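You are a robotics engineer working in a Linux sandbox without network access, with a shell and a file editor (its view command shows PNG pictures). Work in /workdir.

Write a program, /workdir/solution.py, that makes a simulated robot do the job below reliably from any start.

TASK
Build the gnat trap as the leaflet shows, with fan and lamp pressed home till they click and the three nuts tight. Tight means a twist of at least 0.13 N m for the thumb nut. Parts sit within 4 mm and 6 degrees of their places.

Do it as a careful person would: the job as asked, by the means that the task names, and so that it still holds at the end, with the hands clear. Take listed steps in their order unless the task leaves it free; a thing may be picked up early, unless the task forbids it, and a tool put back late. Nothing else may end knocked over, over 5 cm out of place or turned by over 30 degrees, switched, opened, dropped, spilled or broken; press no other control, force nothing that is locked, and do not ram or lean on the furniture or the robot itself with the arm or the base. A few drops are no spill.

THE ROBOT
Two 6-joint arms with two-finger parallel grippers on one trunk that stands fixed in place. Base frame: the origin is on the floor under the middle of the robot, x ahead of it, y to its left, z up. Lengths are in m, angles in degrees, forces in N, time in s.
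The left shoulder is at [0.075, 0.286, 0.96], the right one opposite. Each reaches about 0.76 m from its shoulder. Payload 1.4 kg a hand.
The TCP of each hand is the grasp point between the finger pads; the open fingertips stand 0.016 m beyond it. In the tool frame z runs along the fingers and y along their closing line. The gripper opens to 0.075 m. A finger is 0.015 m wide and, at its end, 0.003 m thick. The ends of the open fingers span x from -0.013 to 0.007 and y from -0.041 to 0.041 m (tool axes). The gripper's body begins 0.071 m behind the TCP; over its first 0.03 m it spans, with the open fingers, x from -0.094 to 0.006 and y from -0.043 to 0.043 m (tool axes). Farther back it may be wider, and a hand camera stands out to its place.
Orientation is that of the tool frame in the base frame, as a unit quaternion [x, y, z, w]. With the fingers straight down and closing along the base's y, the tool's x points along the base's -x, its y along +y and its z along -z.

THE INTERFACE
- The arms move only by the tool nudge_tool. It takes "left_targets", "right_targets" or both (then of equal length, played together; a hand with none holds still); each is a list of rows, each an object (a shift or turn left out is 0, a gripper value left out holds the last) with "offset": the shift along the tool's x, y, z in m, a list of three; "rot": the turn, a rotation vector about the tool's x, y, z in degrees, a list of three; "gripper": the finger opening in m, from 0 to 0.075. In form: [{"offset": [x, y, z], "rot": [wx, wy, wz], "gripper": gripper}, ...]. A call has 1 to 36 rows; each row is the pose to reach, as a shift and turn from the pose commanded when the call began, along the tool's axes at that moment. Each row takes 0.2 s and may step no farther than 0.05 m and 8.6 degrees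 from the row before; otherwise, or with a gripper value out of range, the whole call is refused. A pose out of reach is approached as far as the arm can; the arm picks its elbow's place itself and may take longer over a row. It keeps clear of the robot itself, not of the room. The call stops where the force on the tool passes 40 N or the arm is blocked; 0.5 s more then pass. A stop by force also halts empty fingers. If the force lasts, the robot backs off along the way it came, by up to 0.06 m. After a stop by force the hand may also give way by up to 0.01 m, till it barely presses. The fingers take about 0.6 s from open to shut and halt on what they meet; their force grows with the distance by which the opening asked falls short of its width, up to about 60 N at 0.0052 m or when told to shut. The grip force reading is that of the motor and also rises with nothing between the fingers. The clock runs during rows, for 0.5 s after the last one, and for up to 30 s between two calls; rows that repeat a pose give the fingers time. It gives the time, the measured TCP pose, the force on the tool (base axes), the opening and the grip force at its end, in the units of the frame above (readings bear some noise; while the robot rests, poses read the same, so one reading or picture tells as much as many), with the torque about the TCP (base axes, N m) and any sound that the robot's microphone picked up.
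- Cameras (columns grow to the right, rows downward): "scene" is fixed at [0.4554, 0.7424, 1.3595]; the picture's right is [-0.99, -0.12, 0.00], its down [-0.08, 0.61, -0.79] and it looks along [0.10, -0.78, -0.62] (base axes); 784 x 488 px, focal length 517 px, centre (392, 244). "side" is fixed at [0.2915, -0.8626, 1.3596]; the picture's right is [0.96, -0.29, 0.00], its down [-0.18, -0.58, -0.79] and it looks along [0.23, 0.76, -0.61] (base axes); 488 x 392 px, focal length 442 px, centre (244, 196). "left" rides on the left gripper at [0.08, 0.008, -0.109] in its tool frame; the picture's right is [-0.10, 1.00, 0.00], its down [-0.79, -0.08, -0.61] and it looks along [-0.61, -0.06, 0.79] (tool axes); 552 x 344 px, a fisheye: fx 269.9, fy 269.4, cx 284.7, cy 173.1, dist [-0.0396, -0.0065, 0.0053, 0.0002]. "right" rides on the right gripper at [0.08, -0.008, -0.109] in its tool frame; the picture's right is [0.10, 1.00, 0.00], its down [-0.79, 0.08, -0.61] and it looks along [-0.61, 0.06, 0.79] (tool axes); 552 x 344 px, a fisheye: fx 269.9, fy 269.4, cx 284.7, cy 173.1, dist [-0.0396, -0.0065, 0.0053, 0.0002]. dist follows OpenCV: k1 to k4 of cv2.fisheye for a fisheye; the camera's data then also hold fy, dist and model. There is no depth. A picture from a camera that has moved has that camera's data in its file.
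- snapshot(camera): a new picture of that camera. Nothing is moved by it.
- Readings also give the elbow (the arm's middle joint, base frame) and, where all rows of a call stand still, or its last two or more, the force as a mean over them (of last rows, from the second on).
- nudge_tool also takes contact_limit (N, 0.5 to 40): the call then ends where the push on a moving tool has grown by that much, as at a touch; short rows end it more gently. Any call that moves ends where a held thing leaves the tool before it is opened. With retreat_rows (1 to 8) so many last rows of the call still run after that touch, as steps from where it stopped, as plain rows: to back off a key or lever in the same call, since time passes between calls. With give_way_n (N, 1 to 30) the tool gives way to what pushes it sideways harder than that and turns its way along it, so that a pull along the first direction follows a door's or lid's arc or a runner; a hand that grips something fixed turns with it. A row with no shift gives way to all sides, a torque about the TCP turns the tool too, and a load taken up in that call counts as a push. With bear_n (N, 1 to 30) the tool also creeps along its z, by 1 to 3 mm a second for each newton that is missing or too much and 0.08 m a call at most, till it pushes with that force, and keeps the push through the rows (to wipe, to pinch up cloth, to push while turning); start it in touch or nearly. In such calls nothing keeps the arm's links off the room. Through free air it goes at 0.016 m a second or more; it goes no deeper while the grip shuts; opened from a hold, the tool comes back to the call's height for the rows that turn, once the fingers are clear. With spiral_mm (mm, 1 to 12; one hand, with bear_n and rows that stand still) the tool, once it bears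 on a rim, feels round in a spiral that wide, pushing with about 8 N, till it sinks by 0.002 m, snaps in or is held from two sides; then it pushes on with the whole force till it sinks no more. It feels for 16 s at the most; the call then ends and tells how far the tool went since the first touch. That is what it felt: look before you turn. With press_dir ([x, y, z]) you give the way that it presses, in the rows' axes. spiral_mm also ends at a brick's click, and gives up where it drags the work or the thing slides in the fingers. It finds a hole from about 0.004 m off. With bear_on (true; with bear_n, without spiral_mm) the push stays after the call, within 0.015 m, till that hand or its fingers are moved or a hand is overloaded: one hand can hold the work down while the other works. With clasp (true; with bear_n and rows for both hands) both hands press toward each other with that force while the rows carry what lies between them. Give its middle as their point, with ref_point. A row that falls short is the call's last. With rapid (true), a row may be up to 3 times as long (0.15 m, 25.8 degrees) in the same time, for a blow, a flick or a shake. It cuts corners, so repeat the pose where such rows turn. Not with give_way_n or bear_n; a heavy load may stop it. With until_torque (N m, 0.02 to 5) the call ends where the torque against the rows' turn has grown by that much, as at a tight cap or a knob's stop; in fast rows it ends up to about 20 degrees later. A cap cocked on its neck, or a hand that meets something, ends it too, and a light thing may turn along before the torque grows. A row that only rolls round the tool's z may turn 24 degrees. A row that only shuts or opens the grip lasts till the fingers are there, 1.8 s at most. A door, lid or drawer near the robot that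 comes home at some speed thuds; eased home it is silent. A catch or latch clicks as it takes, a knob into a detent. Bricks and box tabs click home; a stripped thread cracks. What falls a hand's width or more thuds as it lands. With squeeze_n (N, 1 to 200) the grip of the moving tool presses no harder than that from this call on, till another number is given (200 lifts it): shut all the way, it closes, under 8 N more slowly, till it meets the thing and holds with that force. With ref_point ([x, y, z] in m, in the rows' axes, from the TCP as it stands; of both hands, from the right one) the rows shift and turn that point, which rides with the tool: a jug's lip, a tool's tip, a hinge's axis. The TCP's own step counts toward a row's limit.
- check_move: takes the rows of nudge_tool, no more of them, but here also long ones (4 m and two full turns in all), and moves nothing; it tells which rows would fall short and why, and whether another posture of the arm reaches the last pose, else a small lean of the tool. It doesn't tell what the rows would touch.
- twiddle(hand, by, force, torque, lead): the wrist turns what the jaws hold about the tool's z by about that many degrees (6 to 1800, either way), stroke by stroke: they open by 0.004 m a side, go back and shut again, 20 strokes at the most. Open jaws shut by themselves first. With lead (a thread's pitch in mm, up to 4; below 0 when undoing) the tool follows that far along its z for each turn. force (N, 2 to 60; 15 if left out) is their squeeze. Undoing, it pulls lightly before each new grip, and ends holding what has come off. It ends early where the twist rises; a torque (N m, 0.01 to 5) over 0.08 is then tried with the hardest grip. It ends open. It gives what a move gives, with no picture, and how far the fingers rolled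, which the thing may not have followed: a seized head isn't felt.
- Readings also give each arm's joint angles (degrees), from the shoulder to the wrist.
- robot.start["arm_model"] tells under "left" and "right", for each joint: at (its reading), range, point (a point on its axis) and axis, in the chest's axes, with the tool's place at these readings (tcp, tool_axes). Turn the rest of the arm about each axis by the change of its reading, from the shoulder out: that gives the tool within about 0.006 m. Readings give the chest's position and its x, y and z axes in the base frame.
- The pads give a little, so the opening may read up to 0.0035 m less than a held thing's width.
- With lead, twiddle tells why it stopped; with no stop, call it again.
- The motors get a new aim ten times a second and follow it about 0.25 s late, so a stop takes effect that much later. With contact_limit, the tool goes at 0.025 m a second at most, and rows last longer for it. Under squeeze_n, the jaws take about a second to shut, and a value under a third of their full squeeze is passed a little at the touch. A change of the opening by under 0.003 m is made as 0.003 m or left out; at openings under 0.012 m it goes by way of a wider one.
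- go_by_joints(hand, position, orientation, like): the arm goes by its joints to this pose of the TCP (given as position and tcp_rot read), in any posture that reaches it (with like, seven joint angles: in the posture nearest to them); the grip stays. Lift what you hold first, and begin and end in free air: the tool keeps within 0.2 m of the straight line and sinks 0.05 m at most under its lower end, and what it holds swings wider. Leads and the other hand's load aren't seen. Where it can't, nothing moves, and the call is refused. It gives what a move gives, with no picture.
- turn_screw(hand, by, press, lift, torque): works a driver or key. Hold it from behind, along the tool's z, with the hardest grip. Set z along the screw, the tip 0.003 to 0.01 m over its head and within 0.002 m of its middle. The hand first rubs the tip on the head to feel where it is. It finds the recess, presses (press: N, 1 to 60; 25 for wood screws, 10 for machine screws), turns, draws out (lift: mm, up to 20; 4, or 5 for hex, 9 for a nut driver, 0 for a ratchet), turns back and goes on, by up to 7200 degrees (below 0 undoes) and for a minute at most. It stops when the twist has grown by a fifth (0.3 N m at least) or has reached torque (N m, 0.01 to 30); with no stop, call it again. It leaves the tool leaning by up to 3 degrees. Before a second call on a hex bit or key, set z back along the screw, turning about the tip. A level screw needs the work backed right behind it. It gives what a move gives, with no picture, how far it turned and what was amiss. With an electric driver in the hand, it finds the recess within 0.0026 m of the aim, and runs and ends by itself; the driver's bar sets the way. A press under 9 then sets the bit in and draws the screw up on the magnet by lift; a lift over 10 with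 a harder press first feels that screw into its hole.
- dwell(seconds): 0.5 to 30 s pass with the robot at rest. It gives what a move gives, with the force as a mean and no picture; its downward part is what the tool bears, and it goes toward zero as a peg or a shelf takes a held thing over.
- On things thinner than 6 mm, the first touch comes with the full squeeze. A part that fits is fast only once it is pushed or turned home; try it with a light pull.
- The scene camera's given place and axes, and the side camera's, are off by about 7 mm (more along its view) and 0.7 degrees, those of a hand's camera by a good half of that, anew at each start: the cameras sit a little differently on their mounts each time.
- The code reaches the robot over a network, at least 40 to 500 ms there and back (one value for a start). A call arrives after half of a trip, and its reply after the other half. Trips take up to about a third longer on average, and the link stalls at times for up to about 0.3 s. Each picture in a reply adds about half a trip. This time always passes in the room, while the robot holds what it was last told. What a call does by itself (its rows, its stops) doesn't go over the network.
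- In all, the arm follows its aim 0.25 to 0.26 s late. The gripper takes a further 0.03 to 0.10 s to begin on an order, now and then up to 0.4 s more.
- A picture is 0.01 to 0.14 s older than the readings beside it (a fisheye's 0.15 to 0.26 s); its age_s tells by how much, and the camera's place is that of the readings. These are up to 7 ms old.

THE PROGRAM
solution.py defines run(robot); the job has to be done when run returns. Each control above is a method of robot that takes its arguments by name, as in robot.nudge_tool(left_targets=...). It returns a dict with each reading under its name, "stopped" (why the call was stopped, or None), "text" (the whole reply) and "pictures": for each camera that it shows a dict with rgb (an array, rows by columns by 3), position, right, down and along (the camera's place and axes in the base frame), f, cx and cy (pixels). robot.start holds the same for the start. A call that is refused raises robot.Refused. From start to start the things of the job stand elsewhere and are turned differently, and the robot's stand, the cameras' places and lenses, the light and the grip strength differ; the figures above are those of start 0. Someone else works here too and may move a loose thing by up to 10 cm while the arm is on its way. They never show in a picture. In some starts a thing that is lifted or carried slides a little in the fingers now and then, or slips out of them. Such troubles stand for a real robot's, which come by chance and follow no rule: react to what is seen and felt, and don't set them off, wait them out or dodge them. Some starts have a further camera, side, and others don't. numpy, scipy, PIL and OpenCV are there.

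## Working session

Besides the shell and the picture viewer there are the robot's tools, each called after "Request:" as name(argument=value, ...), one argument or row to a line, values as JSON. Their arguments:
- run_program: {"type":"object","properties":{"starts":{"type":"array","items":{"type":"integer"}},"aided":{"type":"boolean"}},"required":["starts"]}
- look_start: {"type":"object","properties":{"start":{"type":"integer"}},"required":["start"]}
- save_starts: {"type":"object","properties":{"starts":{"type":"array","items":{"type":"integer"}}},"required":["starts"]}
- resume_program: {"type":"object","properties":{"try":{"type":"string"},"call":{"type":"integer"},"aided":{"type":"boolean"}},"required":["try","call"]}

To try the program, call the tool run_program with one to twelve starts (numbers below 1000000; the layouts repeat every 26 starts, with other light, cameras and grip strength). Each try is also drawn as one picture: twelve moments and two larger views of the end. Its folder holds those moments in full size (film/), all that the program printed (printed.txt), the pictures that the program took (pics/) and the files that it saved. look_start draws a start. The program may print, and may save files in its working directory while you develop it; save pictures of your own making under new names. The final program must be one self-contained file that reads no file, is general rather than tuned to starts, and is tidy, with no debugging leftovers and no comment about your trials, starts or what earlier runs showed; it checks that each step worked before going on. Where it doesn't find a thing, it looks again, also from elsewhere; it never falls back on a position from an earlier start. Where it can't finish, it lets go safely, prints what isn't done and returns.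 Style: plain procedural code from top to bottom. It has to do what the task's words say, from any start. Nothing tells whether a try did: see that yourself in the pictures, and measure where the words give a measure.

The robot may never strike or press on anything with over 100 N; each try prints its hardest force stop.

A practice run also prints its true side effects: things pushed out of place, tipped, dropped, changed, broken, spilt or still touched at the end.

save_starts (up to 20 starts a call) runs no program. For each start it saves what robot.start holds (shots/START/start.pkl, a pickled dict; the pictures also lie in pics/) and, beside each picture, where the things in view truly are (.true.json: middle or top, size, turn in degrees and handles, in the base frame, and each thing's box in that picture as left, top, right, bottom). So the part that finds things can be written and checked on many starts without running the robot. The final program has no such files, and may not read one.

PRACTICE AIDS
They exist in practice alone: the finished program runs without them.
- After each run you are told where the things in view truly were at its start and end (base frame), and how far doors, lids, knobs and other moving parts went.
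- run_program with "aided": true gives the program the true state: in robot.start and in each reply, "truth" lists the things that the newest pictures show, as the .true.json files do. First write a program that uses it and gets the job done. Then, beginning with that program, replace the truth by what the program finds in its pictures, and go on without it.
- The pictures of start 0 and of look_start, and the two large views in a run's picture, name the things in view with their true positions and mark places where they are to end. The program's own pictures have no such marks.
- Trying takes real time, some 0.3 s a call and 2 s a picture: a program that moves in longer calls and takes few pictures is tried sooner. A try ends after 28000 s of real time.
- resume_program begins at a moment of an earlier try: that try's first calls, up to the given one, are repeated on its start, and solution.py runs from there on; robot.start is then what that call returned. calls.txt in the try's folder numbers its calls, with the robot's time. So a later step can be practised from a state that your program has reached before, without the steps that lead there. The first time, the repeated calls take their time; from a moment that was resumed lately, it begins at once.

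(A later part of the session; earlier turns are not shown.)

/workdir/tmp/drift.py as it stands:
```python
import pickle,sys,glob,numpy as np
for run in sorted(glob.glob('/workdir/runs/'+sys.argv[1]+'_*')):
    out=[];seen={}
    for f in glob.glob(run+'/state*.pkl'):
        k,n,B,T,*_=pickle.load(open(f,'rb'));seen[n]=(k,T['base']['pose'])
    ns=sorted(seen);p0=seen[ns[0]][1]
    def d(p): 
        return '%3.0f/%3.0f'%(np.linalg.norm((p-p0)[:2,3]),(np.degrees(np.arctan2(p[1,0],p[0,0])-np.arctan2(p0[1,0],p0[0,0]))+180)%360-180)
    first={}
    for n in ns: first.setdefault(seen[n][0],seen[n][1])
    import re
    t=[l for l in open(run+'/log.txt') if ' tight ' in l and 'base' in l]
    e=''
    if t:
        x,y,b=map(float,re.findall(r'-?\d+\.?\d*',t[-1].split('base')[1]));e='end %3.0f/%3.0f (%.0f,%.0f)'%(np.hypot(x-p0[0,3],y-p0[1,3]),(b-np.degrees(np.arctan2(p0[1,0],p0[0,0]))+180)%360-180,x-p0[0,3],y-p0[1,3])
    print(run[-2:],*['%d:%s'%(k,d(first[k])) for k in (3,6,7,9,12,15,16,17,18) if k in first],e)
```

Request:
run_program(
  starts=[49,50,51,52,53,54,55,56,61,64,65,67],
)

```text
start 49: the program ran to its end; ended at 2840 s after 1164 calls; force stops 0; side effects: none; picture: runs/043_start49/film.png
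truly, at the start (base frame, m): gnat trap base middle [0.567, -0.052, 0.807], turned -90.0 degrees; catch cup middle [0.382, 0.079, 0.74], turned -80.0 degrees; scent lure middle [0.577, 0.259, 0.732], turned -38.0 degrees; fan duct middle [0.66, 0.138, 0.737], turned -115.0 degrees; lamp grid middle [0.597, 0.367, 0.732], turned 107.0 degrees; rain roof middle [0.639, -0.257, 0.736], turned -6.0 degrees; short spacer middle [0.445, -0.149, 0.742], turned -79.0 degrees; long spacer middle [0.441, -0.211, 0.774], turned -90.0 degrees; short spacer middle [0.684, -0.431, 0.742], turned 89.0 degrees; long spacer middle [0.441, -0.261, 0.774], turned -90.0 degrees; short spacer middle [0.371, -0.099, 0.742], turned -151.0 degrees; long spacer middle [0.441, -0.311, 0.774], turned -90.0 degrees; fan rotor middle [0.518, 0.144, 0.73], turned -177.0 degrees; violet lamp middle [0.321, -0.016, 0.731], turned 152.0 degrees; thumb nut middle [0.617, -0.458, 0.726], turned -38.0 degrees; thumb nut middle [0.372, -0.483, 0.726], turned 75.0 degrees
truly, at the end (base frame, m): gnat trap base middle [0.556, -0.057, 0.807], turned -94.0 degrees; catch cup middle [0.556, -0.057, 0.764], turned -94.0 degrees; fan duct middle [0.572, -0.058, 0.805], turned -93.0 degrees; lamp grid middle [0.556, -0.058, 0.828], turned 88.0 degrees; rain roof middle [0.556, -0.057, 0.898], turned 26.0 degrees; short spacer middle [0.521, -0.111, 0.766], turned -100.0 degrees; long spacer middle [0.521, -0.11, 0.838], turned -74.0 degrees; short spacer middle [0.527, 0.0, 0.766], turned 102.0 degrees; long spacer middle [0.527, 0.0, 0.838], turned -15.0 degrees; short spacer middle [0.62, -0.061, 0.766], turned -178.0 degrees; long spacer middle [0.62, -0.061, 0.838], turned -67.0 degrees; fan rotor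 middle [0.555, -0.056, 0.809], turned 142.0 degrees; violet lamp middle [0.556, -0.058, 0.849], turned 178.0 degrees; thumb nut middle [0.62, -0.061, 0.893], turned -19.0 degrees; thumb nut middle [0.521, -0.11, 0.893], turned 36.0 degrees; thumb nut middle [0.528, 0.0, 0.893], turned 82.0 degrees
Trouble with the duct: the duct is not where it was.
Trouble with the duct: a part slipped out of the fingers.
The gnat trap is built.

start 50: the program ran to its end; ended at 2198 s after 949 calls; force stops 0; side effects: none; picture: runs/043_start50/film.png
truly, at the start (base frame, m): gnat trap base middle [0.502, -0.101, 0.807], turned -89.0 degrees; catch cup middle [0.44, 0.085, 0.74], turned 24.0 degrees; scent lure middle [0.324, 0.072, 0.732], turned -106.0 degrees; fan duct middle [0.585, 0.092, 0.737], turned 96.0 degrees; lamp grid middle [0.503, 0.349, 0.732], turned 164.0 degrees; rain roof middle [0.533, -0.339, 0.736], turned -91.0 degrees; short spacer middle [0.31, -0.187, 0.742], turned 168.0 degrees; long spacer middle [0.36, -0.278, 0.774], turned -87.0 degrees; short spacer middle [0.401, -0.22, 0.742], turned -99.0 degrees; long spacer middle [0.362, -0.328, 0.774], turned -87.0 degrees; short spacer middle [0.475, -0.491, 0.742], turned 167.0 degrees; long spacer middle [0.365, -0.378, 0.774], turned -87.0 degrees; fan rotor middle [0.383, 0.289, 0.73], turned -134.0 degrees; violet lamp middle [0.326, 0.004, 0.731], turned 151.0 degrees; thumb nut middle [0.36, -0.485, 0.726], turned -102.0 degrees; thumb nut middle [0.332, -0.145, 0.726], turned 31.0 degrees
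truly, at the end (base frame, m): gnat trap base middle [0.49, -0.099, 0.807], turned -95.0 degrees; catch cup middle [0.491, -0.099, 0.764], turned 3.0 degrees; scent lure middle [0.492, -0.099, 0.76], turned -152.0 degrees; fan duct middle [0.484, -0.084, 0.805], turned 25.0 degrees; lamp grid middle [0.492, -0.098, 0.828], turned 153.0 degrees; rain roof middle [0.49, -0.098, 0.898], turned -95.0 degrees; short spacer middle [0.464, -0.041, 0.766], turned -164.0 degrees; long spacer middle [0.554, -0.105, 0.838], turned -75.0 degrees; short spacer middle [0.453, -0.152, 0.766], turned -88.0 degrees; long spacer middle [0.454, -0.152, 0.838], turned -67.0 degrees; short spacer middle [0.553, -0.105, 0.766], turned -163.0 degrees; long spacer middle [0.464, -0.041, 0.838], turned -45.0 degrees; fan rotor middle [0.49, -0.099, 0.809], turned 174.0 degrees; violet lamp middle [0.492, -0.098, 0.849], turned 167.0 degrees; thumb nut middle [0.464, -0.041, 0.893], turned -121.0 degrees; thumb nut middle [0.554, -0.105, 0.893], turned -15.0 degrees
The gnat trap is built.

start 51: the program ran to its end; ended at 2606 s after 1064 calls; force stops 0; side effects: none; picture: runs/043_start51/film.png
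truly, at the start (base frame, m): gnat trap base middle [0.557, -0.021, 0.807], turned 96.0 degrees; catch cup middle [0.526, 0.381, 0.74], turned 31.0 degrees; scent lure middle [0.371, 0.159, 0.732], turned 137.0 degrees; fan duct middle [0.505, 0.149, 0.737], turned -4.0 degrees; lamp grid middle [0.765, 0.213, 0.732], turned -44.0 degrees; rain roof middle [0.582, -0.312, 0.736], turned -6.0 degrees; short spacer middle [0.364, -0.39, 0.742], turned 177.0 degrees; long spacer middle [0.445, -0.21, 0.774], turned -90.0 degrees; short spacer middle [0.357, 0.037, 0.742], turned 44.0 degrees; long spacer middle [0.445, -0.26, 0.774], turned -90.0 degrees; short spacer middle [0.677, -0.441, 0.742], turned 92.0 degrees; long spacer middle [0.445, -0.31, 0.774], turned -90.0 degrees; fan rotor middle [0.449, 0.274, 0.73], turned -97.0 degrees; violet lamp middle [0.336, 0.107, 0.731], turned 120.0 degrees; thumb nut middle [0.408, -0.371, 0.726], turned -171.0 degrees; thumb nut middle [0.44, -0.456, 0.726], turned -116.0 degrees
truly, at the end (base frame, m): gnat trap base middle [0.554, -0.031, 0.807], turned 102.0 degrees; catch cup middle [0.554, -0.03, 0.764], turned 13.0 degrees; scent lure middle [0.554, -0.03, 0.76], turned 151.0 degrees; fan duct middle [0.559, -0.016, 0.805], turned -18.0 degrees; lamp grid middle [0.554, -0.031, 0.828], turned -84.0 degrees; rain roof middle [0.554, -0.031, 0.898], turned -18.0 degrees; short spacer middle [0.491, -0.045, 0.766], turned -130.0 degrees; long spacer middle [0.574, 0.03, 0.838], turned -69.0 degrees; short spacer middle [0.597, -0.078, 0.766], turned -7.0 degrees; long spacer middle [0.491, -0.044, 0.838], turned -72.0 degrees; short spacer middle [0.573, 0.031, 0.766], turned 75.0 degrees; long spacer middle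 [0.597, -0.078, 0.838], turned -70.0 degrees; fan rotor middle [0.554, -0.033, 0.809], turned -120.0 degrees; violet lamp middle [0.554, -0.031, 0.849], turned 147.0 degrees; thumb nut middle [0.597, -0.078, 0.893], turned 178.0 degrees; thumb nut middle [0.491, -0.044, 0.893], turned -178.0 degrees
Trouble with the cup: the cup is not where it was.
The gnat trap is built.

start 52: the program ran to its end; ended at 2911 s after 1271 calls; force stops 0; side effects: none; picture: runs/043_start52/film.png
truly, at the start (base frame, m): gnat trap base middle [0.59, -0.06, 0.807], turned -90.0 degrees; catch cup middle [0.46, 0.103, 0.74], turned 2.0 degrees; scent lure middle [0.392, 0.234, 0.732], turned -13.0 degrees; fan duct middle [0.708, 0.113, 0.737], turned 91.0 degrees; lamp grid middle [0.548, 0.333, 0.732], turned -15.0 degrees; rain roof middle [0.649, -0.264, 0.736], turned -104.0 degrees; short spacer middle [0.495, -0.413, 0.742], turned 0.0 degrees; long spacer middle [0.475, -0.193, 0.774], turned -85.0 degrees; short spacer middle [0.579, -0.531, 0.742], turned -17.0 degrees; long spacer middle [0.48, -0.243, 0.774], turned -85.0 degrees; short spacer middle [0.483, -0.49, 0.742], turned 88.0 degrees; long spacer middle [0.484, -0.293, 0.774], turned -85.0 degrees; fan rotor middle [0.546, 0.203, 0.73], turned 84.0 degrees; violet lamp middle [0.388, -0.017, 0.731], turned -166.0 degrees; thumb nut middle [0.426, -0.111, 0.726], turned -22.0 degrees; thumb nut middle [0.66, -0.452, 0.726], turned 13.0 degrees
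truly, at the end (base frame, m): gnat trap base middle [0.509, -0.072, 0.816], turned -140.0 degrees; catch cup middle [0.503, -0.069, 0.773], turned -85.0 degrees; scent lure middle [0.503, -0.068, 0.769], turned -114.0 degrees; fan duct middle [0.515, -0.056, 0.814], turned -21.0 degrees; lamp grid middle [0.514, -0.072, 0.836], turned -81.0 degrees; rain roof middle [0.522, -0.077, 0.906], turned -140.0 degrees; short spacer middle [0.441, -0.081, 0.783], turned -15.0 degrees; long spacer middle [0.451, -0.084, 0.854], turned -114.0 degrees; short spacer middle [0.544, -0.119, 0.767], turned -32.0 degrees; long spacer middle [0.536, -0.014, 0.846], turned -83.0 degrees; short spacer middle [0.526, -0.01, 0.775], turned 94.0 degrees; long spacer middle [0.553, -0.123, 0.838], turned -106.0 degrees; fan rotor middle [0.511, -0.07, 0.818], turned 37.0 degrees; violet lamp middle [0.516, -0.073, 0.857], turned 121.0 degrees; thumb nut middle [0.518, 0.074, 0.726], turned -1.0 degrees; thumb nut middle [0.543, -0.016, 0.901], turned -107.0 degrees
Trouble with the duct: the grip does not suit the place.
Trouble with a nut: the base is not where it was.
Trouble with a nut: the hand met something.
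Trouble with a nut: the hand met something on its way.
Trouble with a nut: the hand met something.
Trouble with a nut: the base is not in sight.
Trouble with a nut: the base is not in sight.
Trouble with a nut: the base is not in sight.
Not done: a nut

start 53: the program ran to its end; ended at 2259 s after 1046 calls; force stops 0; side effects: none; picture: runs/043_start53/film.png
truly, at the start (base frame, m): gnat trap base middle [0.553, 0.017, 0.807], turned -90.0 degrees; catch cup middle [0.408, 0.269, 0.74], turned -155.0 degrees; scent lure middle [0.505, 0.377, 0.732], turned 17.0 degrees; fan duct middle [0.621, 0.258, 0.737], turned -142.0 degrees; lamp grid middle [0.747, 0.445, 0.732], turned -26.0 degrees; rain roof middle [0.691, -0.205, 0.736], turned 93.0 degrees; short spacer middle [0.387, -0.065, 0.742], turned -175.0 degrees; long spacer middle [0.48, -0.132, 0.774], turned -85.0 degrees; short spacer middle [0.544, 0.14, 0.742], turned -22.0 degrees; long spacer middle [0.484, -0.182, 0.774], turned -85.0 degrees; short spacer middle [0.628, -0.365, 0.742], turned 94.0 degrees; long spacer middle [0.489, -0.232, 0.774], turned -85.0 degrees; fan rotor middle [0.411, 0.408, 0.73], turned -60.0 degrees; violet lamp middle [0.377, 0.002, 0.731], turned 83.0 degrees; thumb nut middle [0.575, -0.327, 0.726], turned 92.0 degrees; thumb nut middle [0.423, -0.353, 0.726], turned 118.0 degrees
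truly, at the end (base frame, m): gnat trap base middle [0.487, 0.101, 0.807], turned -96.0 degrees; catch cup middle [0.488, 0.101, 0.764], turned 156.0 degrees; fan duct middle [0.478, 0.088, 0.805], turned 144.0 degrees; lamp grid middle [0.487, 0.103, 0.828], turned -39.0 degrees; rain roof middle [0.488, 0.101, 0.898], turned 144.0 degrees; short spacer middle [0.551, 0.094, 0.766], turned -143.0 degrees; long spacer middle [0.551, 0.093, 0.838], turned -58.0 degrees; short spacer middle [0.449, 0.049, 0.766], turned -38.0 degrees; long spacer middle [0.449, 0.049, 0.838], turned -65.0 degrees; short spacer middle [0.462, 0.159, 0.766], turned 130.0 degrees; long spacer middle [0.462, 0.159, 0.838], turned -52.0 degrees; fan rotor middle [0.487, 0.1, 0.809], turned -123.0 degrees; violet lamp middle [0.487, 0.103, 0.849], turned -155.0 degrees; thumb nut middle [0.449, 0.049, 0.893], turned 5.0 degrees; thumb nut middle [0.551, 0.094, 0.893], turned 48.0 degrees; thumb nut middle [0.462, 0.159, 0.893], turned -176.0 degrees
Trouble with a nut: the base is not where it was.
Trouble with a nut: a part slipped out of the fingers.
The gnat trap is built.

start 54: the program ran to its end; ended at 1860 s after 741 calls; force stops 1, the hardest at 40 N; side effects: none; picture: runs/043_start54/film.png
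truly, at the start (base frame, m): gnat trap base middle [0.572, -0.115, 0.807], turned 179.0 degrees; catch cup middle [0.353, 0.052, 0.74], turned 108.0 degrees; scent lure middle [0.401, 0.177, 0.732], turned 25.0 degrees; fan duct middle [0.535, 0.064, 0.737], turned 89.0 degrees; lamp grid middle [0.671, 0.251, 0.732], turned -30.0 degrees; rain roof middle [0.591, -0.341, 0.736], turned 109.0 degrees; short spacer middle [0.309, -0.233, 0.742], turned -143.0 degrees; long spacer middle [0.382, -0.302, 0.774], turned -90.0 degrees; short spacer middle [0.346, -0.239, 0.742], turned -90.0 degrees; long spacer middle [0.382, -0.352, 0.774], turned -90.0 degrees; short spacer middle [0.3, -0.499, 0.742], turned -139.0 degrees; long spacer middle [0.382, -0.402, 0.774], turned -90.0 degrees; fan rotor middle [0.508, 0.255, 0.73], turned 146.0 degrees; violet lamp middle [0.289, -0.144, 0.731], turned -98.0 degrees; thumb nut middle [0.447, -0.453, 0.726], turned 172.0 degrees; thumb nut middle [0.387, -0.46, 0.726], turned -86.0 degrees
truly, at the end (base frame, m): gnat trap base middle [0.572, -0.115, 0.807], turned 180.0 degrees; catch cup middle [0.574, -0.116, 0.764], turned 103.0 degrees; scent lure middle [0.574, -0.116, 0.76], turned 8.0 degrees; fan duct middle [0.558, -0.107, 0.805], turned 60.0 degrees; lamp grid middle [0.448, -0.174, 0.733], turned -28.0 degrees; rain roof middle [0.591, -0.341, 0.736], turned 109.0 degrees; short spacer middle [0.517, -0.083, 0.766], turned -108.0 degrees; long spacer middle [0.382, -0.302, 0.774], turned -90.0 degrees; short spacer middle [0.571, -0.179, 0.766], turned -128.0 degrees; long spacer middle [0.382, -0.352, 0.774], turned -90.0 degrees; short spacer middle [0.628, -0.083, 0.766], turned -40.0 degrees; long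 spacer middle [0.382, -0.402, 0.774], turned -90.0 degrees; fan rotor middle [0.571, -0.115, 0.809], turned 115.0 degrees; violet lamp middle [0.398, -0.206, 0.731], turned 168.0 degrees; thumb nut middle [0.447, -0.453, 0.726], turned 172.0 degrees; thumb nut middle [0.387, -0.46, 0.726], turned -86.0 degrees
Trouble with the lamp's click: the lamp did not click.
Trouble with the lamp's click: the lamp did not click.
Trouble with the lamp's click: the lamp did not click.
Trouble with the lamp's click: the lamp did not click.
Trouble with the lamp's click: the lamp did not click.
Trouble with the lamp's click: the lamp did not click.
Not done: the lamp's click, a long spacer, a long spacer, a long spacer, the roof, a nut, a nut, a nut

start 55: the program ran to its end; ended at 2029 s after 943 calls; force stops 0; side effects: none; picture: runs/043_start55/film.png
truly, at the start (base frame, m): gnat trap base middle [0.58, -0.213, 0.807], turned -95.0 degrees; catch cup middle [0.411, 0.151, 0.74], turned 50.0 degrees; scent lure middle [0.466, -0.054, 0.732], turned 179.0 degrees; fan duct middle [0.584, 0.08, 0.737], turned -106.0 degrees; lamp grid middle [0.679, 0.254, 0.732], turned -89.0 degrees; rain roof middle [0.569, -0.578, 0.736], turned 146.0 degrees; short spacer middle [0.557, -0.416, 0.742], turned 100.0 degrees; long spacer middle [0.429, -0.243, 0.774], turned -84.0 degrees; short spacer middle [0.524, -0.06, 0.742], turned 129.0 degrees; long spacer middle [0.434, -0.293, 0.774], turned -84.0 degrees; short spacer middle [0.384, -0.179, 0.742], turned -41.0 degrees; long spacer middle [0.439, -0.343, 0.774], turned -84.0 degrees; fan rotor middle [0.363, 0.284, 0.73], turned -56.0 degrees; violet lamp middle [0.311, 0.054, 0.731], turned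 -174.0 degrees; thumb nut middle [0.357, -0.461, 0.726], turned 49.0 degrees; thumb nut middle [0.291, -0.43, 0.726], turned -76.0 degrees
truly, at the end (base frame, m): gnat trap base middle [0.572, -0.209, 0.807], turned -94.0 degrees; catch cup middle [0.572, -0.208, 0.764], turned -60.0 degrees; scent lure middle [0.571, -0.207, 0.76], turned 150.0 degrees; fan duct middle [0.588, -0.209, 0.805], turned -94.0 degrees; lamp grid middle [0.572, -0.207, 0.828], turned -167.0 degrees; rain roof middle [0.573, -0.209, 0.898], turned 146.0 degrees; short spacer middle [0.537, -0.262, 0.766], turned 98.0 degrees; long spacer middle [0.544, -0.151, 0.838], turned -76.0 degrees; short spacer middle [0.543, -0.151, 0.766], turned 120.0 degrees; long spacer middle [0.636, -0.213, 0.838], turned -75.0 degrees; short spacer middle [0.635, -0.212, 0.766], turned -51.0 degrees; long spacer middle [0.537, -0.262, 0.838], turned -69.0 degrees; fan rotor middle [0.572, -0.21, 0.809], turned -120.0 degrees; violet lamp middle [0.572, -0.207, 0.849], turned 171.0 degrees; thumb nut middle [0.543, -0.151, 0.893], turned 63.0 degrees; thumb nut middle [0.536, -0.262, 0.893], turned -116.0 degrees
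The gnat trap is built.

start 56: the program ran to its end; ended at 2896 s after 1152 calls; force stops 0; side effects: none; picture: runs/043_start56/film.png
truly, at the start (base frame, m): gnat trap base middle [0.54, -0.01, 0.807], turned -90.0 degrees; catch cup middle [0.36, 0.161, 0.74], turned -80.0 degrees; scent lure middle [0.423, -0.091, 0.732], turned 71.0 degrees; fan duct middle [0.667, 0.179, 0.737], turned 36.0 degrees; lamp grid middle [0.558, 0.412, 0.732], turned 160.0 degrees; rain roof middle [0.648, -0.283, 0.736], turned -177.0 degrees; short spacer middle [0.566, -0.152, 0.742], turned -52.0 degrees; long spacer middle [0.474, -0.155, 0.774], turned -84.0 degrees; short spacer middle [0.393, -0.35, 0.742], turned -144.0 degrees; long spacer middle [0.48, -0.205, 0.774], turned -84.0 degrees; short spacer middle [0.448, -0.439, 0.742], turned 122.0 degrees; long spacer middle [0.485, -0.254, 0.774], turned -84.0 degrees; fan rotor middle [0.386, 0.326, 0.73], turned -44.0 degrees; violet lamp middle [0.331, 0.013, 0.731], turned -160.0 degrees; thumb nut middle [0.578, -0.469, 0.726], turned 163.0 degrees; thumb nut middle [0.474, -0.358, 0.726], turned -27.0 degrees
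truly, at the end (base frame, m): gnat trap base middle [0.528, -0.012, 0.807], turned -100.0 degrees; catch cup middle [0.528, -0.011, 0.764], turned -106.0 degrees; fan duct middle [0.522, 0.004, 0.805], turned 20.0 degrees; lamp grid middle [0.527, -0.009, 0.828], turned 123.0 degrees; rain roof middle [0.527, -0.012, 0.898], turned -100.0 degrees; short spacer middle [0.487, -0.061, 0.766], turned 160.0 degrees; long spacer middle [0.486, -0.061, 0.838], turned -80.0 degrees; short spacer middle [0.59, -0.022, 0.766], turned -132.0 degrees; long spacer middle [0.505, 0.049, 0.838], turned -76.0 degrees; short spacer middle [0.505, 0.049, 0.766], turned -172.0 degrees; long spacer middle [0.59, -0.022, 0.838], turned -60.0 degrees; fan rotor middle [0.529, -0.012, 0.809], turned -52.0 degrees; violet lamp middle [0.527, -0.009, 0.849], turned 171.0 degrees; thumb nut middle [0.506, 0.048, 0.893], turned -176.0 degrees; thumb nut middle [0.591, -0.023, 0.893], turned -27.0 degrees; thumb nut middle [0.487, -0.061, 0.893], turned -111.0 degrees
Trouble with a short spacer: a part slipped out of the fingers.
Trouble with a short spacer: a part slipped out of the fingers.
Trouble with the fan: a part slipped out of the fingers.
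Trouble with a nut: the fingers missed the nut.
The gnat trap is built.

start 61: the program ran to its end; ended at 2093 s after 972 calls; force stops 0; side effects: none; picture: runs/043_start61/film.png
truly, at the start (base frame, m): gnat trap base middle [0.531, -0.089, 0.807], turned -97.0 degrees; catch cup middle [0.393, 0.406, 0.74], turned 21.0 degrees; scent lure middle [0.364, 0.158, 0.732], turned -176.0 degrees; fan duct middle [0.538, 0.135, 0.737], turned -60.0 degrees; lamp grid middle [0.569, 0.346, 0.732], turned 26.0 degrees; rain roof middle [0.591, -0.309, 0.736], turned 80.0 degrees; short spacer middle [0.368, -0.306, 0.752], turned -72.0 degrees; long spacer middle [0.426, -0.254, 0.774], turned -98.0 degrees; short spacer middle [0.385, -0.423, 0.742], turned -1.0 degrees; long spacer middle [0.419, -0.304, 0.774], turned -98.0 degrees; short spacer middle [0.373, -0.226, 0.752], turned -99.0 degrees; long spacer middle [0.412, -0.353, 0.774], turned -98.0 degrees; fan rotor middle [0.451, 0.3, 0.73], turned -93.0 degrees; violet lamp middle [0.391, -0.158, 0.731], turned 160.0 degrees; thumb nut middle [0.322, -0.159, 0.726], turned 49.0 degrees; thumb nut middle [0.312, -0.428, 0.726], turned 18.0 degrees
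truly, at the end (base frame, m): gnat trap base middle [0.528, -0.09, 0.807], turned -96.0 degrees; catch cup middle [0.527, -0.09, 0.764], turned -45.0 degrees; scent lure middle [0.526, -0.091, 0.76], turned 119.0 degrees; fan duct middle [0.544, -0.091, 0.805], turned -96.0 degrees; lamp grid middle [0.526, -0.09, 0.828], turned 7.0 degrees; rain roof middle [0.528, -0.089, 0.898], turned 144.0 degrees; short spacer middle [0.502, -0.032, 0.766], turned -76.0 degrees; long spacer middle [0.491, -0.141, 0.838], turned -83.0 degrees; short spacer middle [0.491, -0.141, 0.766], turned -65.0 degrees; long spacer middle [0.592, -0.096, 0.838], turned -82.0 degrees; short spacer middle [0.591, -0.097, 0.766], turned -59.0 degrees; long spacer middle [0.502, -0.031, 0.838], turned -54.0 degrees; fan rotor middle [0.528, -0.091, 0.809], turned -84.0 degrees; violet lamp middle [0.526, -0.09, 0.849], turned -73.0 degrees; thumb nut middle [0.502, -0.031, 0.893], turned 19.0 degrees; thumb nut middle [0.49, -0.142, 0.893], turned 29.0 degrees
Trouble with the roof: a part slipped out of the fingers.
The gnat trap is built.

start 64: the program ran to its end; ended at 2078 s after 923 calls; force stops 0; side effects: none; picture: runs/043_start64/film.png
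truly, at the start (base frame, m): gnat trap base middle [0.49, -0.06, 0.807], turned -90.0 degrees; catch cup middle [0.412, 0.105, 0.74], turned -154.0 degrees; scent lure middle [0.38, 0.272, 0.732], turned -117.0 degrees; fan duct middle [0.553, 0.16, 0.737], turned 96.0 degrees; lamp grid middle [0.55, 0.295, 0.732], turned -90.0 degrees; rain roof middle [0.587, -0.303, 0.736], turned -176.0 degrees; short spacer middle [0.646, -0.081, 0.742], turned 80.0 degrees; long spacer middle [0.392, -0.195, 0.774], turned -89.0 degrees; short spacer middle [0.276, -0.174, 0.742], turned 44.0 degrees; long spacer middle [0.393, -0.245, 0.774], turned -89.0 degrees; short spacer middle [0.352, -0.201, 0.752], turned -40.0 degrees; long spacer middle [0.394, -0.295, 0.774], turned -89.0 degrees; fan rotor middle [0.478, 0.417, 0.73], turned 57.0 degrees; violet lamp middle [0.354, -0.123, 0.731], turned 146.0 degrees; thumb nut middle [0.511, -0.519, 0.726], turned 28.0 degrees; thumb nut middle [0.447, -0.195, 0.726], turned -67.0 degrees
truly, at the end (base frame, m): gnat trap base middle [0.485, -0.064, 0.807], turned -92.0 degrees; catch cup middle [0.484, -0.063, 0.764], turned -169.0 degrees; scent lure middle [0.484, -0.062, 0.76], turned -105.0 degrees; fan duct middle [0.477, -0.049, 0.805], turned 28.0 degrees; lamp grid middle [0.484, -0.062, 0.828], turned -146.0 degrees; rain roof middle [0.485, -0.063, 0.898], turned -92.0 degrees; short spacer middle [0.451, -0.117, 0.766], turned 65.0 degrees; long spacer middle [0.451, -0.118, 0.838], turned -92.0 degrees; short spacer middle [0.549, -0.065, 0.766], turned 30.0 degrees; long spacer middle [0.454, -0.007, 0.838], turned -54.0 degrees; short spacer middle [0.454, -0.007, 0.766], turned -11.0 degrees; long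 spacer middle [0.549, -0.066, 0.838], turned -67.0 degrees; fan rotor middle [0.486, -0.063, 0.809], turned -13.0 degrees; violet lamp middle [0.484, -0.062, 0.849], turned -64.0 degrees; thumb nut middle [0.451, -0.118, 0.893], turned 52.0 degrees; thumb nut middle [0.455, -0.007, 0.893], turned -82.0 degrees
The gnat trap is built.

start 65: the program ran to its end; ended at 2446 s after 973 calls; force stops 0; side effects: none; picture: runs/043_start65/film.png
truly, at the start (base frame, m): gnat trap base middle [0.496, -0.105, 0.807], turned -87.0 degrees; catch cup middle [0.349, 0.147, 0.74], turned 101.0 degrees; scent lure middle [0.394, 0.03, 0.732], turned -178.0 degrees; fan duct middle [0.524, 0.082, 0.737], turned 24.0 degrees; lamp grid middle [0.59, 0.255, 0.732], turned -21.0 degrees; rain roof middle [0.635, -0.443, 0.736], turned -6.0 degrees; short spacer middle [0.629, -0.171, 0.742], turned 16.0 degrees; long spacer middle [0.432, -0.264, 0.774], turned -92.0 degrees; short spacer middle [0.351, -0.423, 0.742], turned -10.0 degrees; long spacer middle [0.431, -0.314, 0.774], turned -92.0 degrees; short spacer middle [0.273, -0.11, 0.742], turned 158.0 degrees; long spacer middle [0.429, -0.364, 0.774], turned -92.0 degrees; fan rotor middle [0.374, 0.276, 0.73], turned -9.0 degrees; violet lamp middle [0.523, -0.304, 0.731], turned -169.0 degrees; thumb nut middle [0.313, -0.222, 0.726], turned -92.0 degrees; thumb nut middle [0.368, -0.489, 0.726], turned -87.0 degrees
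truly, at the end (base frame, m): gnat trap base middle [0.491, -0.097, 0.807], turned -88.0 degrees; catch cup middle [0.49, -0.096, 0.764], turned 91.0 degrees; scent lure middle [0.49, -0.096, 0.76], turned 130.0 degrees; fan duct middle [0.482, -0.083, 0.805], turned 32.0 degrees; lamp grid middle [0.49, -0.096, 0.828], turned -64.0 degrees; rain roof middle [0.492, -0.097, 0.898], turned 32.0 degrees; short spacer middle [0.556, -0.095, 0.766], turned 3.0 degrees; long spacer middle [0.458, -0.043, 0.838], turned -57.0 degrees; short spacer middle [0.461, -0.153, 0.766], turned -45.0 degrees; long spacer middle [0.556, -0.095, 0.838], turned -71.0 degrees; short spacer middle [0.458, -0.042, 0.766], turned -178.0 degrees; long spacer middle [0.461, -0.154, 0.838], turned -49.0 degrees; fan rotor middle [0.492, -0.096, 0.809], turned -8.0 degrees; violet lamp middle [0.49, -0.096, 0.849], turned 88.0 degrees; thumb nut middle [0.458, -0.043, 0.893], turned -94.0 degrees; thumb nut middle [0.461, -0.153, 0.893], turned -90.0 degrees
Trouble with the lamp: the lamp is not where it was.
The gnat trap is built.

start 67: the program ran to its end; ended at 2309 s after 1016 calls; force stops 0; side effects: none; picture: runs/043_start67/film.png
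truly, at the start (base frame, m): gnat trap base middle [0.484, -0.114, 0.807], turned -88.0 degrees; catch cup middle [0.359, 0.087, 0.74], turned -172.0 degrees; scent lure middle [0.455, 0.154, 0.732], turned -18.0 degrees; fan duct middle [0.596, 0.097, 0.737], turned 175.0 degrees; lamp grid middle [0.535, 0.266, 0.732], turned 88.0 degrees; rain roof middle [0.61, -0.334, 0.736], turned -2.0 degrees; short spacer middle [0.471, -0.373, 0.742], turned -106.0 degrees; long spacer middle [0.374, -0.295, 0.774], turned -95.0 degrees; short spacer middle [0.45, -0.228, 0.742], turned 177.0 degrees; long spacer middle [0.369, -0.345, 0.774], turned -95.0 degrees; short spacer middle [0.638, -0.499, 0.742], turned -79.0 degrees; long spacer middle [0.364, -0.394, 0.774], turned -95.0 degrees; fan rotor middle [0.383, 0.318, 0.73], turned -160.0 degrees; violet lamp middle [0.441, 0.206, 0.731], turned -126.0 degrees; thumb nut middle [0.377, -0.232, 0.726], turned 83.0 degrees; thumb nut middle [0.32, -0.48, 0.726], turned 157.0 degrees
truly, at the end (base frame, m): gnat trap base middle [0.48, -0.113, 0.807], turned -88.0 degrees; catch cup middle [0.48, -0.113, 0.764], turned 172.0 degrees; fan duct middle [0.472, -0.127, 0.805], turned 152.0 degrees; lamp grid middle [0.48, -0.112, 0.828], turned 43.0 degrees; rain roof middle [0.48, -0.113, 0.898], turned 32.0 degrees; short spacer middle [0.45, -0.169, 0.766], turned -137.0 degrees; long spacer middle [0.543, -0.111, 0.838], turned -73.0 degrees; short spacer middle [0.446, -0.058, 0.766], turned -154.0 degrees; long spacer middle [0.445, -0.059, 0.838], turned -42.0 degrees; short spacer middle [0.543, -0.111, 0.766], turned -56.0 degrees; long spacer middle [0.45, -0.169, 0.838], turned -79.0 degrees; fan rotor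 middle [0.479, -0.114, 0.809], turned -148.0 degrees; thumb nut middle [0.446, -0.059, 0.893], turned 63.0 degrees; thumb nut middle [0.544, -0.111, 0.893], turned -157.0 degrees; thumb nut middle [0.449, -0.169, 0.893], turned 180.0 degrees; spacer peg board middle [0.339, -0.342, 0.732], turned -95.0 degrees
Trouble with the lamp: the grip does not suit the place.
The gnat trap is built.
```

```bash
cd /workdir; cat tmp/lg.sh; python3 tmp/drift.py 043; for s in 52 53 54; do echo == $s; grep -n "TROUBLE\|== step\|survey missing\| plan " runs/043_start$s/log.txt | cut -c1-130 | tail -42; done
```

```text
#!/bin/bash
# lg.sh run from to [grep -v pattern]
awk -v a=$2 -v b=$3 '$1+0>=a && $1+0<=b' /workdir/runs/$1*/log.txt | sed -E 's/(left|right) joints allow.*: \[[^]]*\]//; s/ +/ /g; s/\[ /[/g; s/\. /, /g; s/-0,/0,/g; s/True/+/; s/stops so far: [0-9]+, the hardest at [0-9]+ N//; s/ , / /' | grep -vE "${4:-XXX}" | cut -c1-${W:-200}
49 3:  1/ -0 6:  3/ -2 7:  2/ -2 15:  3/ -2 16:  4/ -2 17:  3/ -4 18:  7/  1 end  13/ -3 (-13,-5)
50 3:  2/ -0 6:  2/  0 7:  0/  0 9:  2/ -0 12:  1/  0 15:  2/  0 16:  2/  0 17:  1/ -3 18:  5/ -2 end  11/ -7 (-11,2)
51 3:  1/ -0 6: 11/ 10 7: 11/ 10 12: 11/  9 15: 12/ 10 16: 12/ 10 17: 15/  7 18: 10/  7 end  11/  6 (-5,-9)
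52 3:  0/ -0 6:  2/ -2 7:  2/ -1 15:  2/ -1 16:  3/ -0 17:  5/ -2 18: 59/-45 end  21/-17 (-21,0)
53 3:  0/  0 6:  0/ -0 7:  2/  0 9:  1/ -0 15:  2/ -0 16:  3/  0 17: 10/ -6 18: 98/ -0 end 105/ -6 (-65,82)
54 3:  1/ -0 6:  1/  0 7:  1/ -0 9:  0/  0 
55 3:  1/ -0 6:  1/  0 7:  1/  0 9:  1/  1 15:  2/  1 16:  2/  1 17:  5/  4 18:  7/  5 end   9/  1 (-6,7)
56 3:  1/ -0 6:  2/ -1 7:  0/ -1 12:  2/ -1 15:  2/ -1 16:  2/ -2 17:  1/ -6 18:  4/ -4 end  13/-10 (-13,-2)
61 3:  1/ -0 6:  1/  0 7:  1/ -0 9:  1/ -0 15:  1/ -1 16:  0/ -0 17:  3/ -0 18:  1/  3 end   3/  1 (-3,-0)
64 3:  1/ -0 6:  1/ -0 7:  1/ -0 9:  2/ -0 15:  2/ -0 16:  1/ -0 17:  2/ -1 18:  1/ -1 end   5/ -1 (-4,-2)
65 3:  1/ -0 6:  1/  0 7:  1/  0 15:  2/  0 16:  3/  0 17:  6/ -1 18: 10/  1 end   8/ -1 (-4,8)
67 3:  1/  0 6:  1/ -0 7:  1/ -0 12:  2/  0 15:  3/ -1 16:  2/ -0 17:  1/ -1 18:  4/  2 end   5/  1 (-4,3)
== 52
470: 329 TROUBLE the grip does not suit the place 1499
522: 381 survey missing []
523: 381 == step 6 the duct real 1767 cpu 229
524: 381 plan duct left 58 2.1
578: 419 == step 7 the fan real 1947 cpu 254
579: 419 plan rotor left 45 1.5
637: 457 == step 8 the fan's click real 2119 cpu 265
638: 457 == step 9 the grid real 2119 cpu 265
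639: 457 plan grid left 45 1.8
686: 489 == step 10 the lamp real 2249 cpu 279
687: 489 plan lamp left 90 1.6
743: 526 == step 11 the lamp's click real 2444 cpu 287
744: 526 == step 12 a long spacer real 2444 cpu 287
745: 526 plan long 13 right 52 0.8
794: 561 == step 13 a long spacer real 2585 cpu 302
795: 561 plan long 14 right 40 0.7
844: 596 == step 14 a long spacer real 2698 cpu 311
845: 596 plan long 12 right 30 0.5
895: 632 == step 15 the roof real 2810 cpu 321
896: 632 plan roof right 40 0.7
943: 665 == step 16 a nut real 2914 cpu 331
944: 665 plan nut 9 right 50 1.2
990: 700 == step 16 a nut real 3040 cpu 341
991: 700 plan turn nut 9 right 55 60.0 -15.0
1180: 839 == step 17 a nut real 4266 cpu 349
1181: 839 plan nut 11 right 35 1.0
1227: 874 == step 17 a nut real 4412 cpu 364
1228: 874 plan turn nut 11 left 55 20.0 -80.0
1348: 962 TROUBLE the base is not where it was 1856
1381:1007 survey missing []
1382:1007 == step 17 a nut real 5317 cpu 487
1383:1007 == step 17 a nut real 5317 cpu 487
1384:1007 plan turn nut 11 left 55 20.0 -80.0
1481:1095 survey missing []
1482:1095 == step 18 a nut real 5856 cpu 617
1483:1095 plan nut 4 left 30 0.7
1520:1124 TROUBLE the hand met something 1131
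1525:1127 TROUBLE the hand met something on its way 1161
1529:1130 TROUBLE the hand met something 1131
1570:1185 TROUBLE the base is not in sight 1240
1598:1227 TROUBLE the base is not in sight 1240
1626:1269 TROUBLE the base is not in sight 1240
== 53
90:  72 plan lure left 30 1.3
137: 104 == step 3 a short spacer real 537 cpu 65
138: 104 plan short 17 left 60 1.5
188: 140 == step 4 a short spacer real 720 cpu 99
189: 140 plan short 19 right 60 1.0
245: 179 == step 5 a short spacer real 1044 cpu 147
246: 179 plan short 18 left 60 1.0
310: 225 == step 6 the duct real 1279 cpu 181
311: 225 plan duct left 35 1.8
360: 261 == step 7 the fan real 1417 cpu 202
361: 261 plan rotor left 25 0.9
416: 298 == step 8 the fan's click real 1573 cpu 214
417: 298 == step 9 the grid real 1573 cpu 214
418: 298 plan grid left 56 2.3
466: 331 == step 10 the lamp real 1690 cpu 224
467: 331 plan lamp right 60 1.6
524: 369 == step 11 the lamp's click real 1854 cpu 231
525: 369 == step 12 a long spacer real 1854 cpu 231
526: 369 plan long 14 left 50 0.8
581: 408 == step 13 a long spacer real 2000 cpu 254
582: 408 plan long 15 right 45 0.7
639: 448 == step 14 a long spacer real 2152 cpu 269
640: 448 plan long 16 right 30 0.5
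689: 483 == step 15 the roof real 2263 cpu 278
690: 483 plan roof right 45 0.9
736: 516 == step 16 a nut real 2380 cpu 292
737: 516 plan nut 13 right 50 1.2
783: 551 == step 16 a nut real 2527 cpu 303
784: 551 plan turn nut 13 left 55 20.0 -70.0
952: 674 == step 17 a nut real 3578 cpu 309
953: 674 plan nut 12 right 40 1.1
1001: 711 plan nut 12 left 25 0.4
1022: 728 TROUBLE the base is not where it was 1571
1025: 730 TROUBLE a part slipped out of the fingers 1088
1060: 776 survey missing []
1061: 776 == step 17 a nut real 4037 cpu 462
1062: 776 == step 17 a nut real 4037 cpu 462
1063: 776 plan turn nut 5 left 35 -5.0 -105.0
1210: 883 == step 18 a nut real 4957 cpu 472
1211: 883 plan nut 4 right 25 0.8
1257: 918 == step 18 a nut real 5070 cpu 482
1258: 918 plan turn nut 4 left 35 -5.0 -105.0
== 54
47:  40 plan cup left 60 1.5
89:  72 == step 2 the lure real 473 cpu 65
90:  72 plan lure right 30 1.2
138: 105 == step 3 a short spacer real 563 cpu 72
139: 105 plan short 17 right 60 1.6
190: 142 == step 4 a short spacer real 818 cpu 119
191: 142 plan short 18 left 60 1.0
245: 180 == step 5 a short spacer real 1129 cpu 179
246: 180 plan short 19 right 60 1.4
296: 216 == step 6 the duct real 1364 cpu 207
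297: 216 plan duct left 56 1.8
347: 252 == step 7 the fan real 1563 cpu 235
348: 252 plan rotor right 56 2.4
413: 294 == step 8 the fan's click real 1752 cpu 249
414: 294 == step 9 the grid real 1752 cpu 249
415: 294 plan relay grid left [385.1  66.5   0. ] 3
436: 314 plan grid right 25 1.1
484: 347 == step 10 the lamp real 1943 cpu 277
485: 347 plan lamp left 90 2.1
544: 386 == step 11 the lamp's click real 2121 cpu 287
545: 386 plan press lamp right 25
581: 409 TROUBLE the lamp did not click 1693
617: 451 survey missing []
618: 451 == step 11 the lamp's click real 2432 cpu 351
619: 451 plan press lamp right 25
656: 475 TROUBLE the lamp did not click 1693
692: 517 survey missing []
693: 517 == step 11 the lamp's click real 2669 cpu 405
694: 517 plan press lamp right 25
731: 541 TROUBLE the lamp did not click 1693
767: 583 survey missing []
768: 583 == step 11 the lamp's click real 2887 cpu 452
769: 583 plan press lamp right 25
806: 607 TROUBLE the lamp did not click 1693
842: 649 survey missing []
843: 649 == step 11 the lamp's click real 3078 cpu 507
844: 649 plan press lamp right 25
881: 673 TROUBLE the lamp did not click 1693
917: 715 survey missing []
918: 715 == step 11 the lamp's click real 3301 cpu 581
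919: 715 plan press lamp right 25
956: 739 TROUBLE the lamp did not click 1693
```

View /workdir/runs/043_start52/film.png

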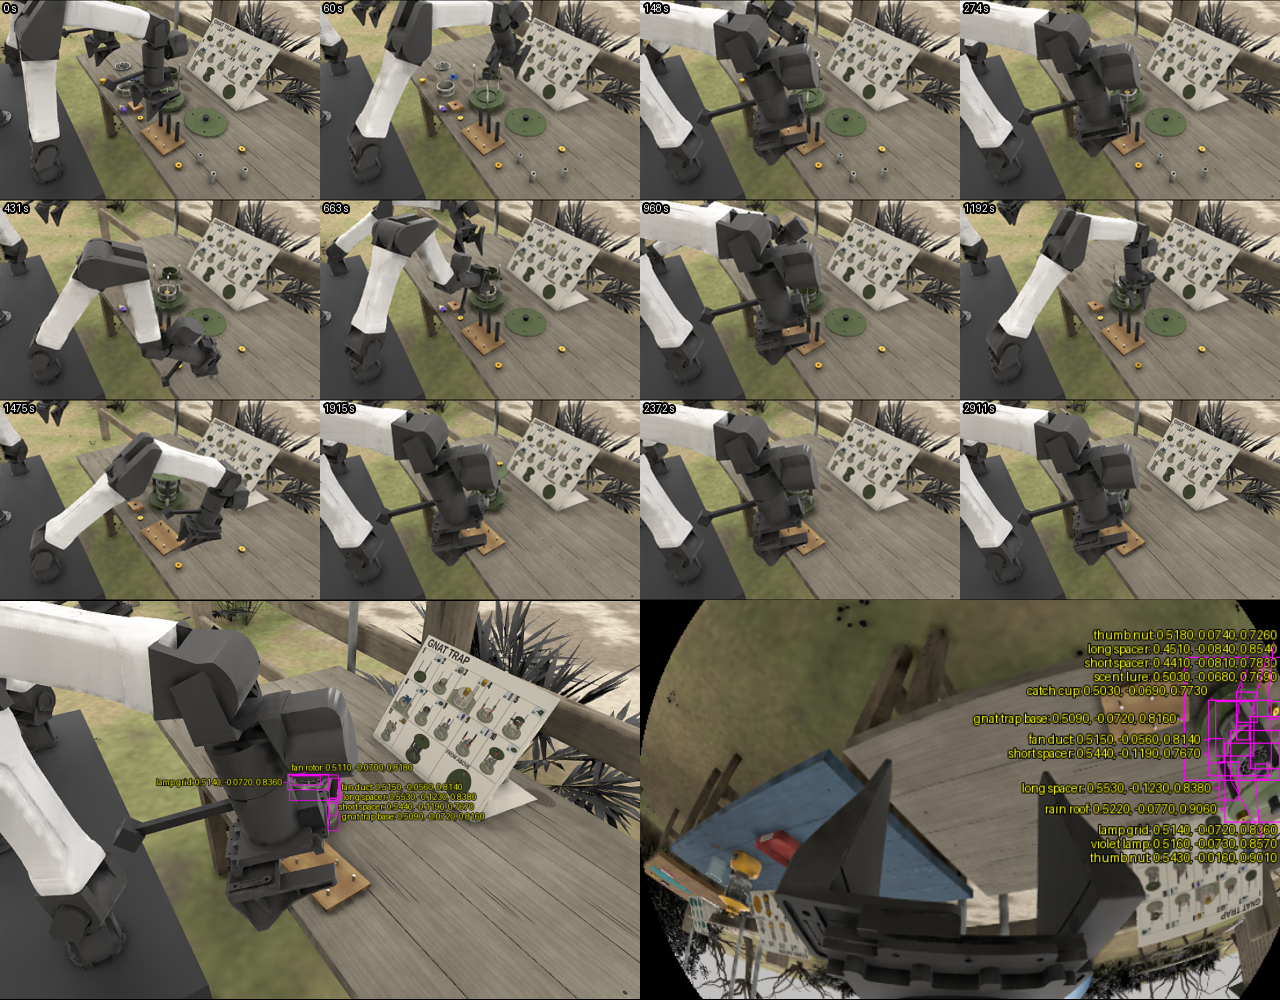

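```bash
cd /workdir; W=170 tmp/lg.sh 043_start52 874 963 ' see |lag' | tail -75
```

```text
 890 l 12 t1960 z197.5 F [4.3 -4.7 -0.7] T0.06 gap30.6/0 + 
 892 nut z 171.9 400.0 turn 0.31 base [584.3 -49.3] 0.11
 893 l 2 t1962 z197.2 F [2.5 -2, 0.1] T-0.01 gap30.6/0 
 894 l 13 t1966 z200.7 F [-2, -2.1 -0.8] T0.06 gap21.0/34 + 35 
 895 l 12 t1969 z198.7 F [-2.1 2.8 -0.3] T0.00 gap29.9/0 + 
 896 l 13 t1972 z201.6 F [-3.3 -0.9 -1.7] T0.03 gap20.6/33 + 35 
 897 l 12 t1976 z198.1 F [-1.8 2.7 0.3] T-0.02 gap30.6/0 + 
 898 l 13 t1979 z201.1 F [-3.9 0.1 -2.2] T0.05 gap19.5/33 + 35 
 899 l 12 t1983 z198.3 F [-3.1 2.4 0.1] T-0.03 gap29.6/0 + 
 900 l 13 t1987 z200.7 F [-4.2 -0.5 -0.6] T0.04 gap19.7/31 + 35 
 901 l 12 t1990 z197.1 F [-2.1 3.6 -0.9] T-0.01 gap29.8/0 + 
 903 nut z 170.76 800.0 turn 0.49 base [584.1 -48.9] 0.6
 904 l 2 t1992 z197.7 F [-2.4 2.5 -0.2] T0.03 gap29.8/0 
 905 l 13 t1996 z200.4 F [-4.1 0.3 -1.5] T-0.02 gap20.3/33 + 35 
 906 l 12 t1999 z197.1 F [-2.7 2.9 0.3] T-0.02 gap30.4/0 + 
 907 l 13 t2003 z199.6 F [-3.7 0.7 -2.3] T0.03 gap21.0/34 + 35 
 908 l 12 t2006 z196.8 F [-2.2 2.6 -1, ] T-0.04 gap29.9/0 + 
 909 l 13 t2010 z199.8 F [-4.3 -0.3 -1.3] T0.04 gap20.6/35 + 35 
 910 l 12 t2013 z195.9 F [-2.7 3.3 -0.1] T-0.02 gap30.7/0 + 
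 911 l 13 t2017 z196.9 F [-3.7 -2.3 -2.6] T0.05 gap19.8/33 + 35 
 912 l 12 t2020 z195.5 F [-2.3 2.7 -0.4] T-0.01 gap29.8/0 + 
 914 nut z 169.66 1200.0 turn 0.29 base [584.2 -49, ] 0.89
 915 l 2 t2022 z195.9 F [-2.1 3.4 0.1] T-0.05 gap29.8/0 
 916 l 13 t2026 z197.6 F [-4.3 -0.7 -0.8] T-0.01 gap19.7/32 + 35 
 917 l 12 t2029 z195.3 F [-2.9 2.9 -0.4] T-0.03 gap29.8/0 + 
 918 l 13 t2033 z196.5 F [-3.1 -2.5 -3.1] T-0.03 gap20.3/32 + 35 
 919 l 12 t2036 z195.3 F [-1.9 2.4 -0.4] T-0.03 gap30.4/0 + 
 920 l 13 t2040 z197.7 F [-6.7 -0.4 -2.7] T0.03 gap21.0/34 + 35 
 921 l 12 t2043 z195.2 F [-4.6 6.4 -1.4] T-0.01 gap29.9/0 + 
 922 l 13 t2047 z196.2 F [-4.7 -1.5 -2.2] T0.06 gap20.6/34 + 35 
 923 l 12 t2050 z194.3 F [-1.9 3, -0.8] T-0.04 gap30.7/0 + 
 925 nut z 168.54 1600.0 turn 0.28 base [584, -48.6] 0.61
 926 l 2 t2053 z194.4 F [-0.2 -1.2 -0.9] T0.01 gap30.7/0 
 927 l 13 t2056 z197.8 F [-3.8 -0.9 -1.5] T0.04 gap19.4/36 + 35 
 928 l 12 t2060 z194.1 F [-2.1 2.2 0.1] T-0.05 gap30.4/0 + 
 929 l 13 t2064 z196.9 F [-2.7 -0.7 -2, ] T0.01 gap19.7/30 + 35 
 930 l 12 t2067 z194.5 F [-2.2 2.8 0.6] T0.00 gap29.8/0 + 
 931 l 13 t2071 z197.4 F [-2.8 -2.1 -1, ] T0.00 gap20.3/33 + 35 
 932 l 12 t2074 z194.1 F [-2.4 3, -0.5] T-0.01 gap30.4/0 + 
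 933 l 13 t2078 z197.0 F [-3.8 -1.5 -1.7] T0.02 gap21.0/35 + 35 
 934 l 12 t2081 z193.6 F [-2.2 2.8 -0.3] T-0.05 gap29.9/0 + 
 936 nut z 167.4 2000.0 turn 0.68 base [584.2 -48.8] 1.28
 937 l 2 t2083 z192.5 F [-0.4 -1.1 0.7] T-0.02 gap29.9/0 
 938 l 13 t2087 z195.1 F [-4.4 0.6 -2.5] T0.02 gap20.6/34 + 35 
 939 l 12 t2090 z192.4 F [-2.6 2.8 0.2] T0.01 gap30.7/0 + 
 941 nut z 167.16 2100.0 turn 0.03 base [584, -48.8] 1.26
 942 l 2 t2093 z192.4 F [-1.4 3.3 -0.2] T-0.01 gap30.7/0 
 943 l 7 t2095 z184.5 F [2.6 -1, 16.1] T-0.05 gap19.4/60 + 200 
 944 l 2 t2096 z184.5 F [1.5 0.1 15.9] T0.00 gap19.4/60 + 200 
 945 l 2 t2097 z184.5 F [2.6 0.2 16.6] T0.00 gap19.4/60 + 200 
 945 idle -0.02 [2.6, 0.2, 16.6]
 946 l 7 t2099 z186.2 F [5, -3.9 15.4] T0.09 gap19.4/60 + 200 
 946 twist 2125.0 0.11 0 [5.0, -3.9, 15.4]
 947 l 7 t2101 z187.4 F [2.9 -4.3 16, ] T0.17 gap19.4/60 + 200 
 948 l 2 t2102 z187.4 F [4.1 -4.6 16.4] T0.16 gap19.4/60 + 200 
 949 l 2 t2104 z187.4 F [3.2 -3.6 16.8] T0.18 gap19.4/60 + 200 
 949 twist 2150.0 0.19 0.02 [3.2, -3.6, 16.8]
 950 l 6 t2106 z187.5 F [2.5 -3.6 17.3] T0.18 gap19.4/60 + 200 
 951 l 2 t2107 z187.5 F [1.1 -3.1 16.8] T0.19 gap19.4/60 + 200 
 952 l 2 t2108 z187.5 F [1.2 -3.2 16.6] T0.19 gap19.4/60 + 200 
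 952 twist 2165.0 0.2 0.05 [1.2, -3.2, 16.6]
 953 l 6 t2110 z187.4 F [0, -3.4 16.6] T0.34 gap19.4/60 + 200 
 954 l 2 t2111 z187.4 F [0.8 -3.6 15.7] T0.27 gap19.4/60 + 200 
 955 l 2 t2112 z187.4 F [0.3 -3.2 16.6] T0.20 gap19.4/60 + 200 
 955 twist 2180.0 0.29 0.17 [0.3, -3.2, 16.6]
 956 l 6 t2114 z186.5 F [-1.8 -1.1 18.5] T0.16 gap19.5/60 + 200 
 957 l 2 t2115 z186.3 F [-1, -0.9 18.3] T0.13 gap19.5/60 + 200 
 958 l 2 t2116 z186.3 F [-0.7 -1, 18.6] T0.13 gap19.5/60 + 200 
 958 twist 2195.0 0.16 0.15 [-0.7, -1.0, 18.6]
 959 l 6 t2118 z186.4 F [-2.6 -0.6 17.6] T0.10 gap19.5/60 + 200 
 959 twist 2200.0 0.12 0.11 [-2.6, -0.6, 17.6]
 960 l 16 t2122 z192.4 F [-2.5 3.1 -0.3] T-0.01 gap29.4/0 + 
 962 nut z 167.0 2200.0 turn 360 base [582.7 -47.7] 1.88
 962 TROUBLE the base is not where it was 1856
 963 l 2 t2125 z193.0 F [1.7 -1.8 0.8] T-0.04 gap39.5/0 
```

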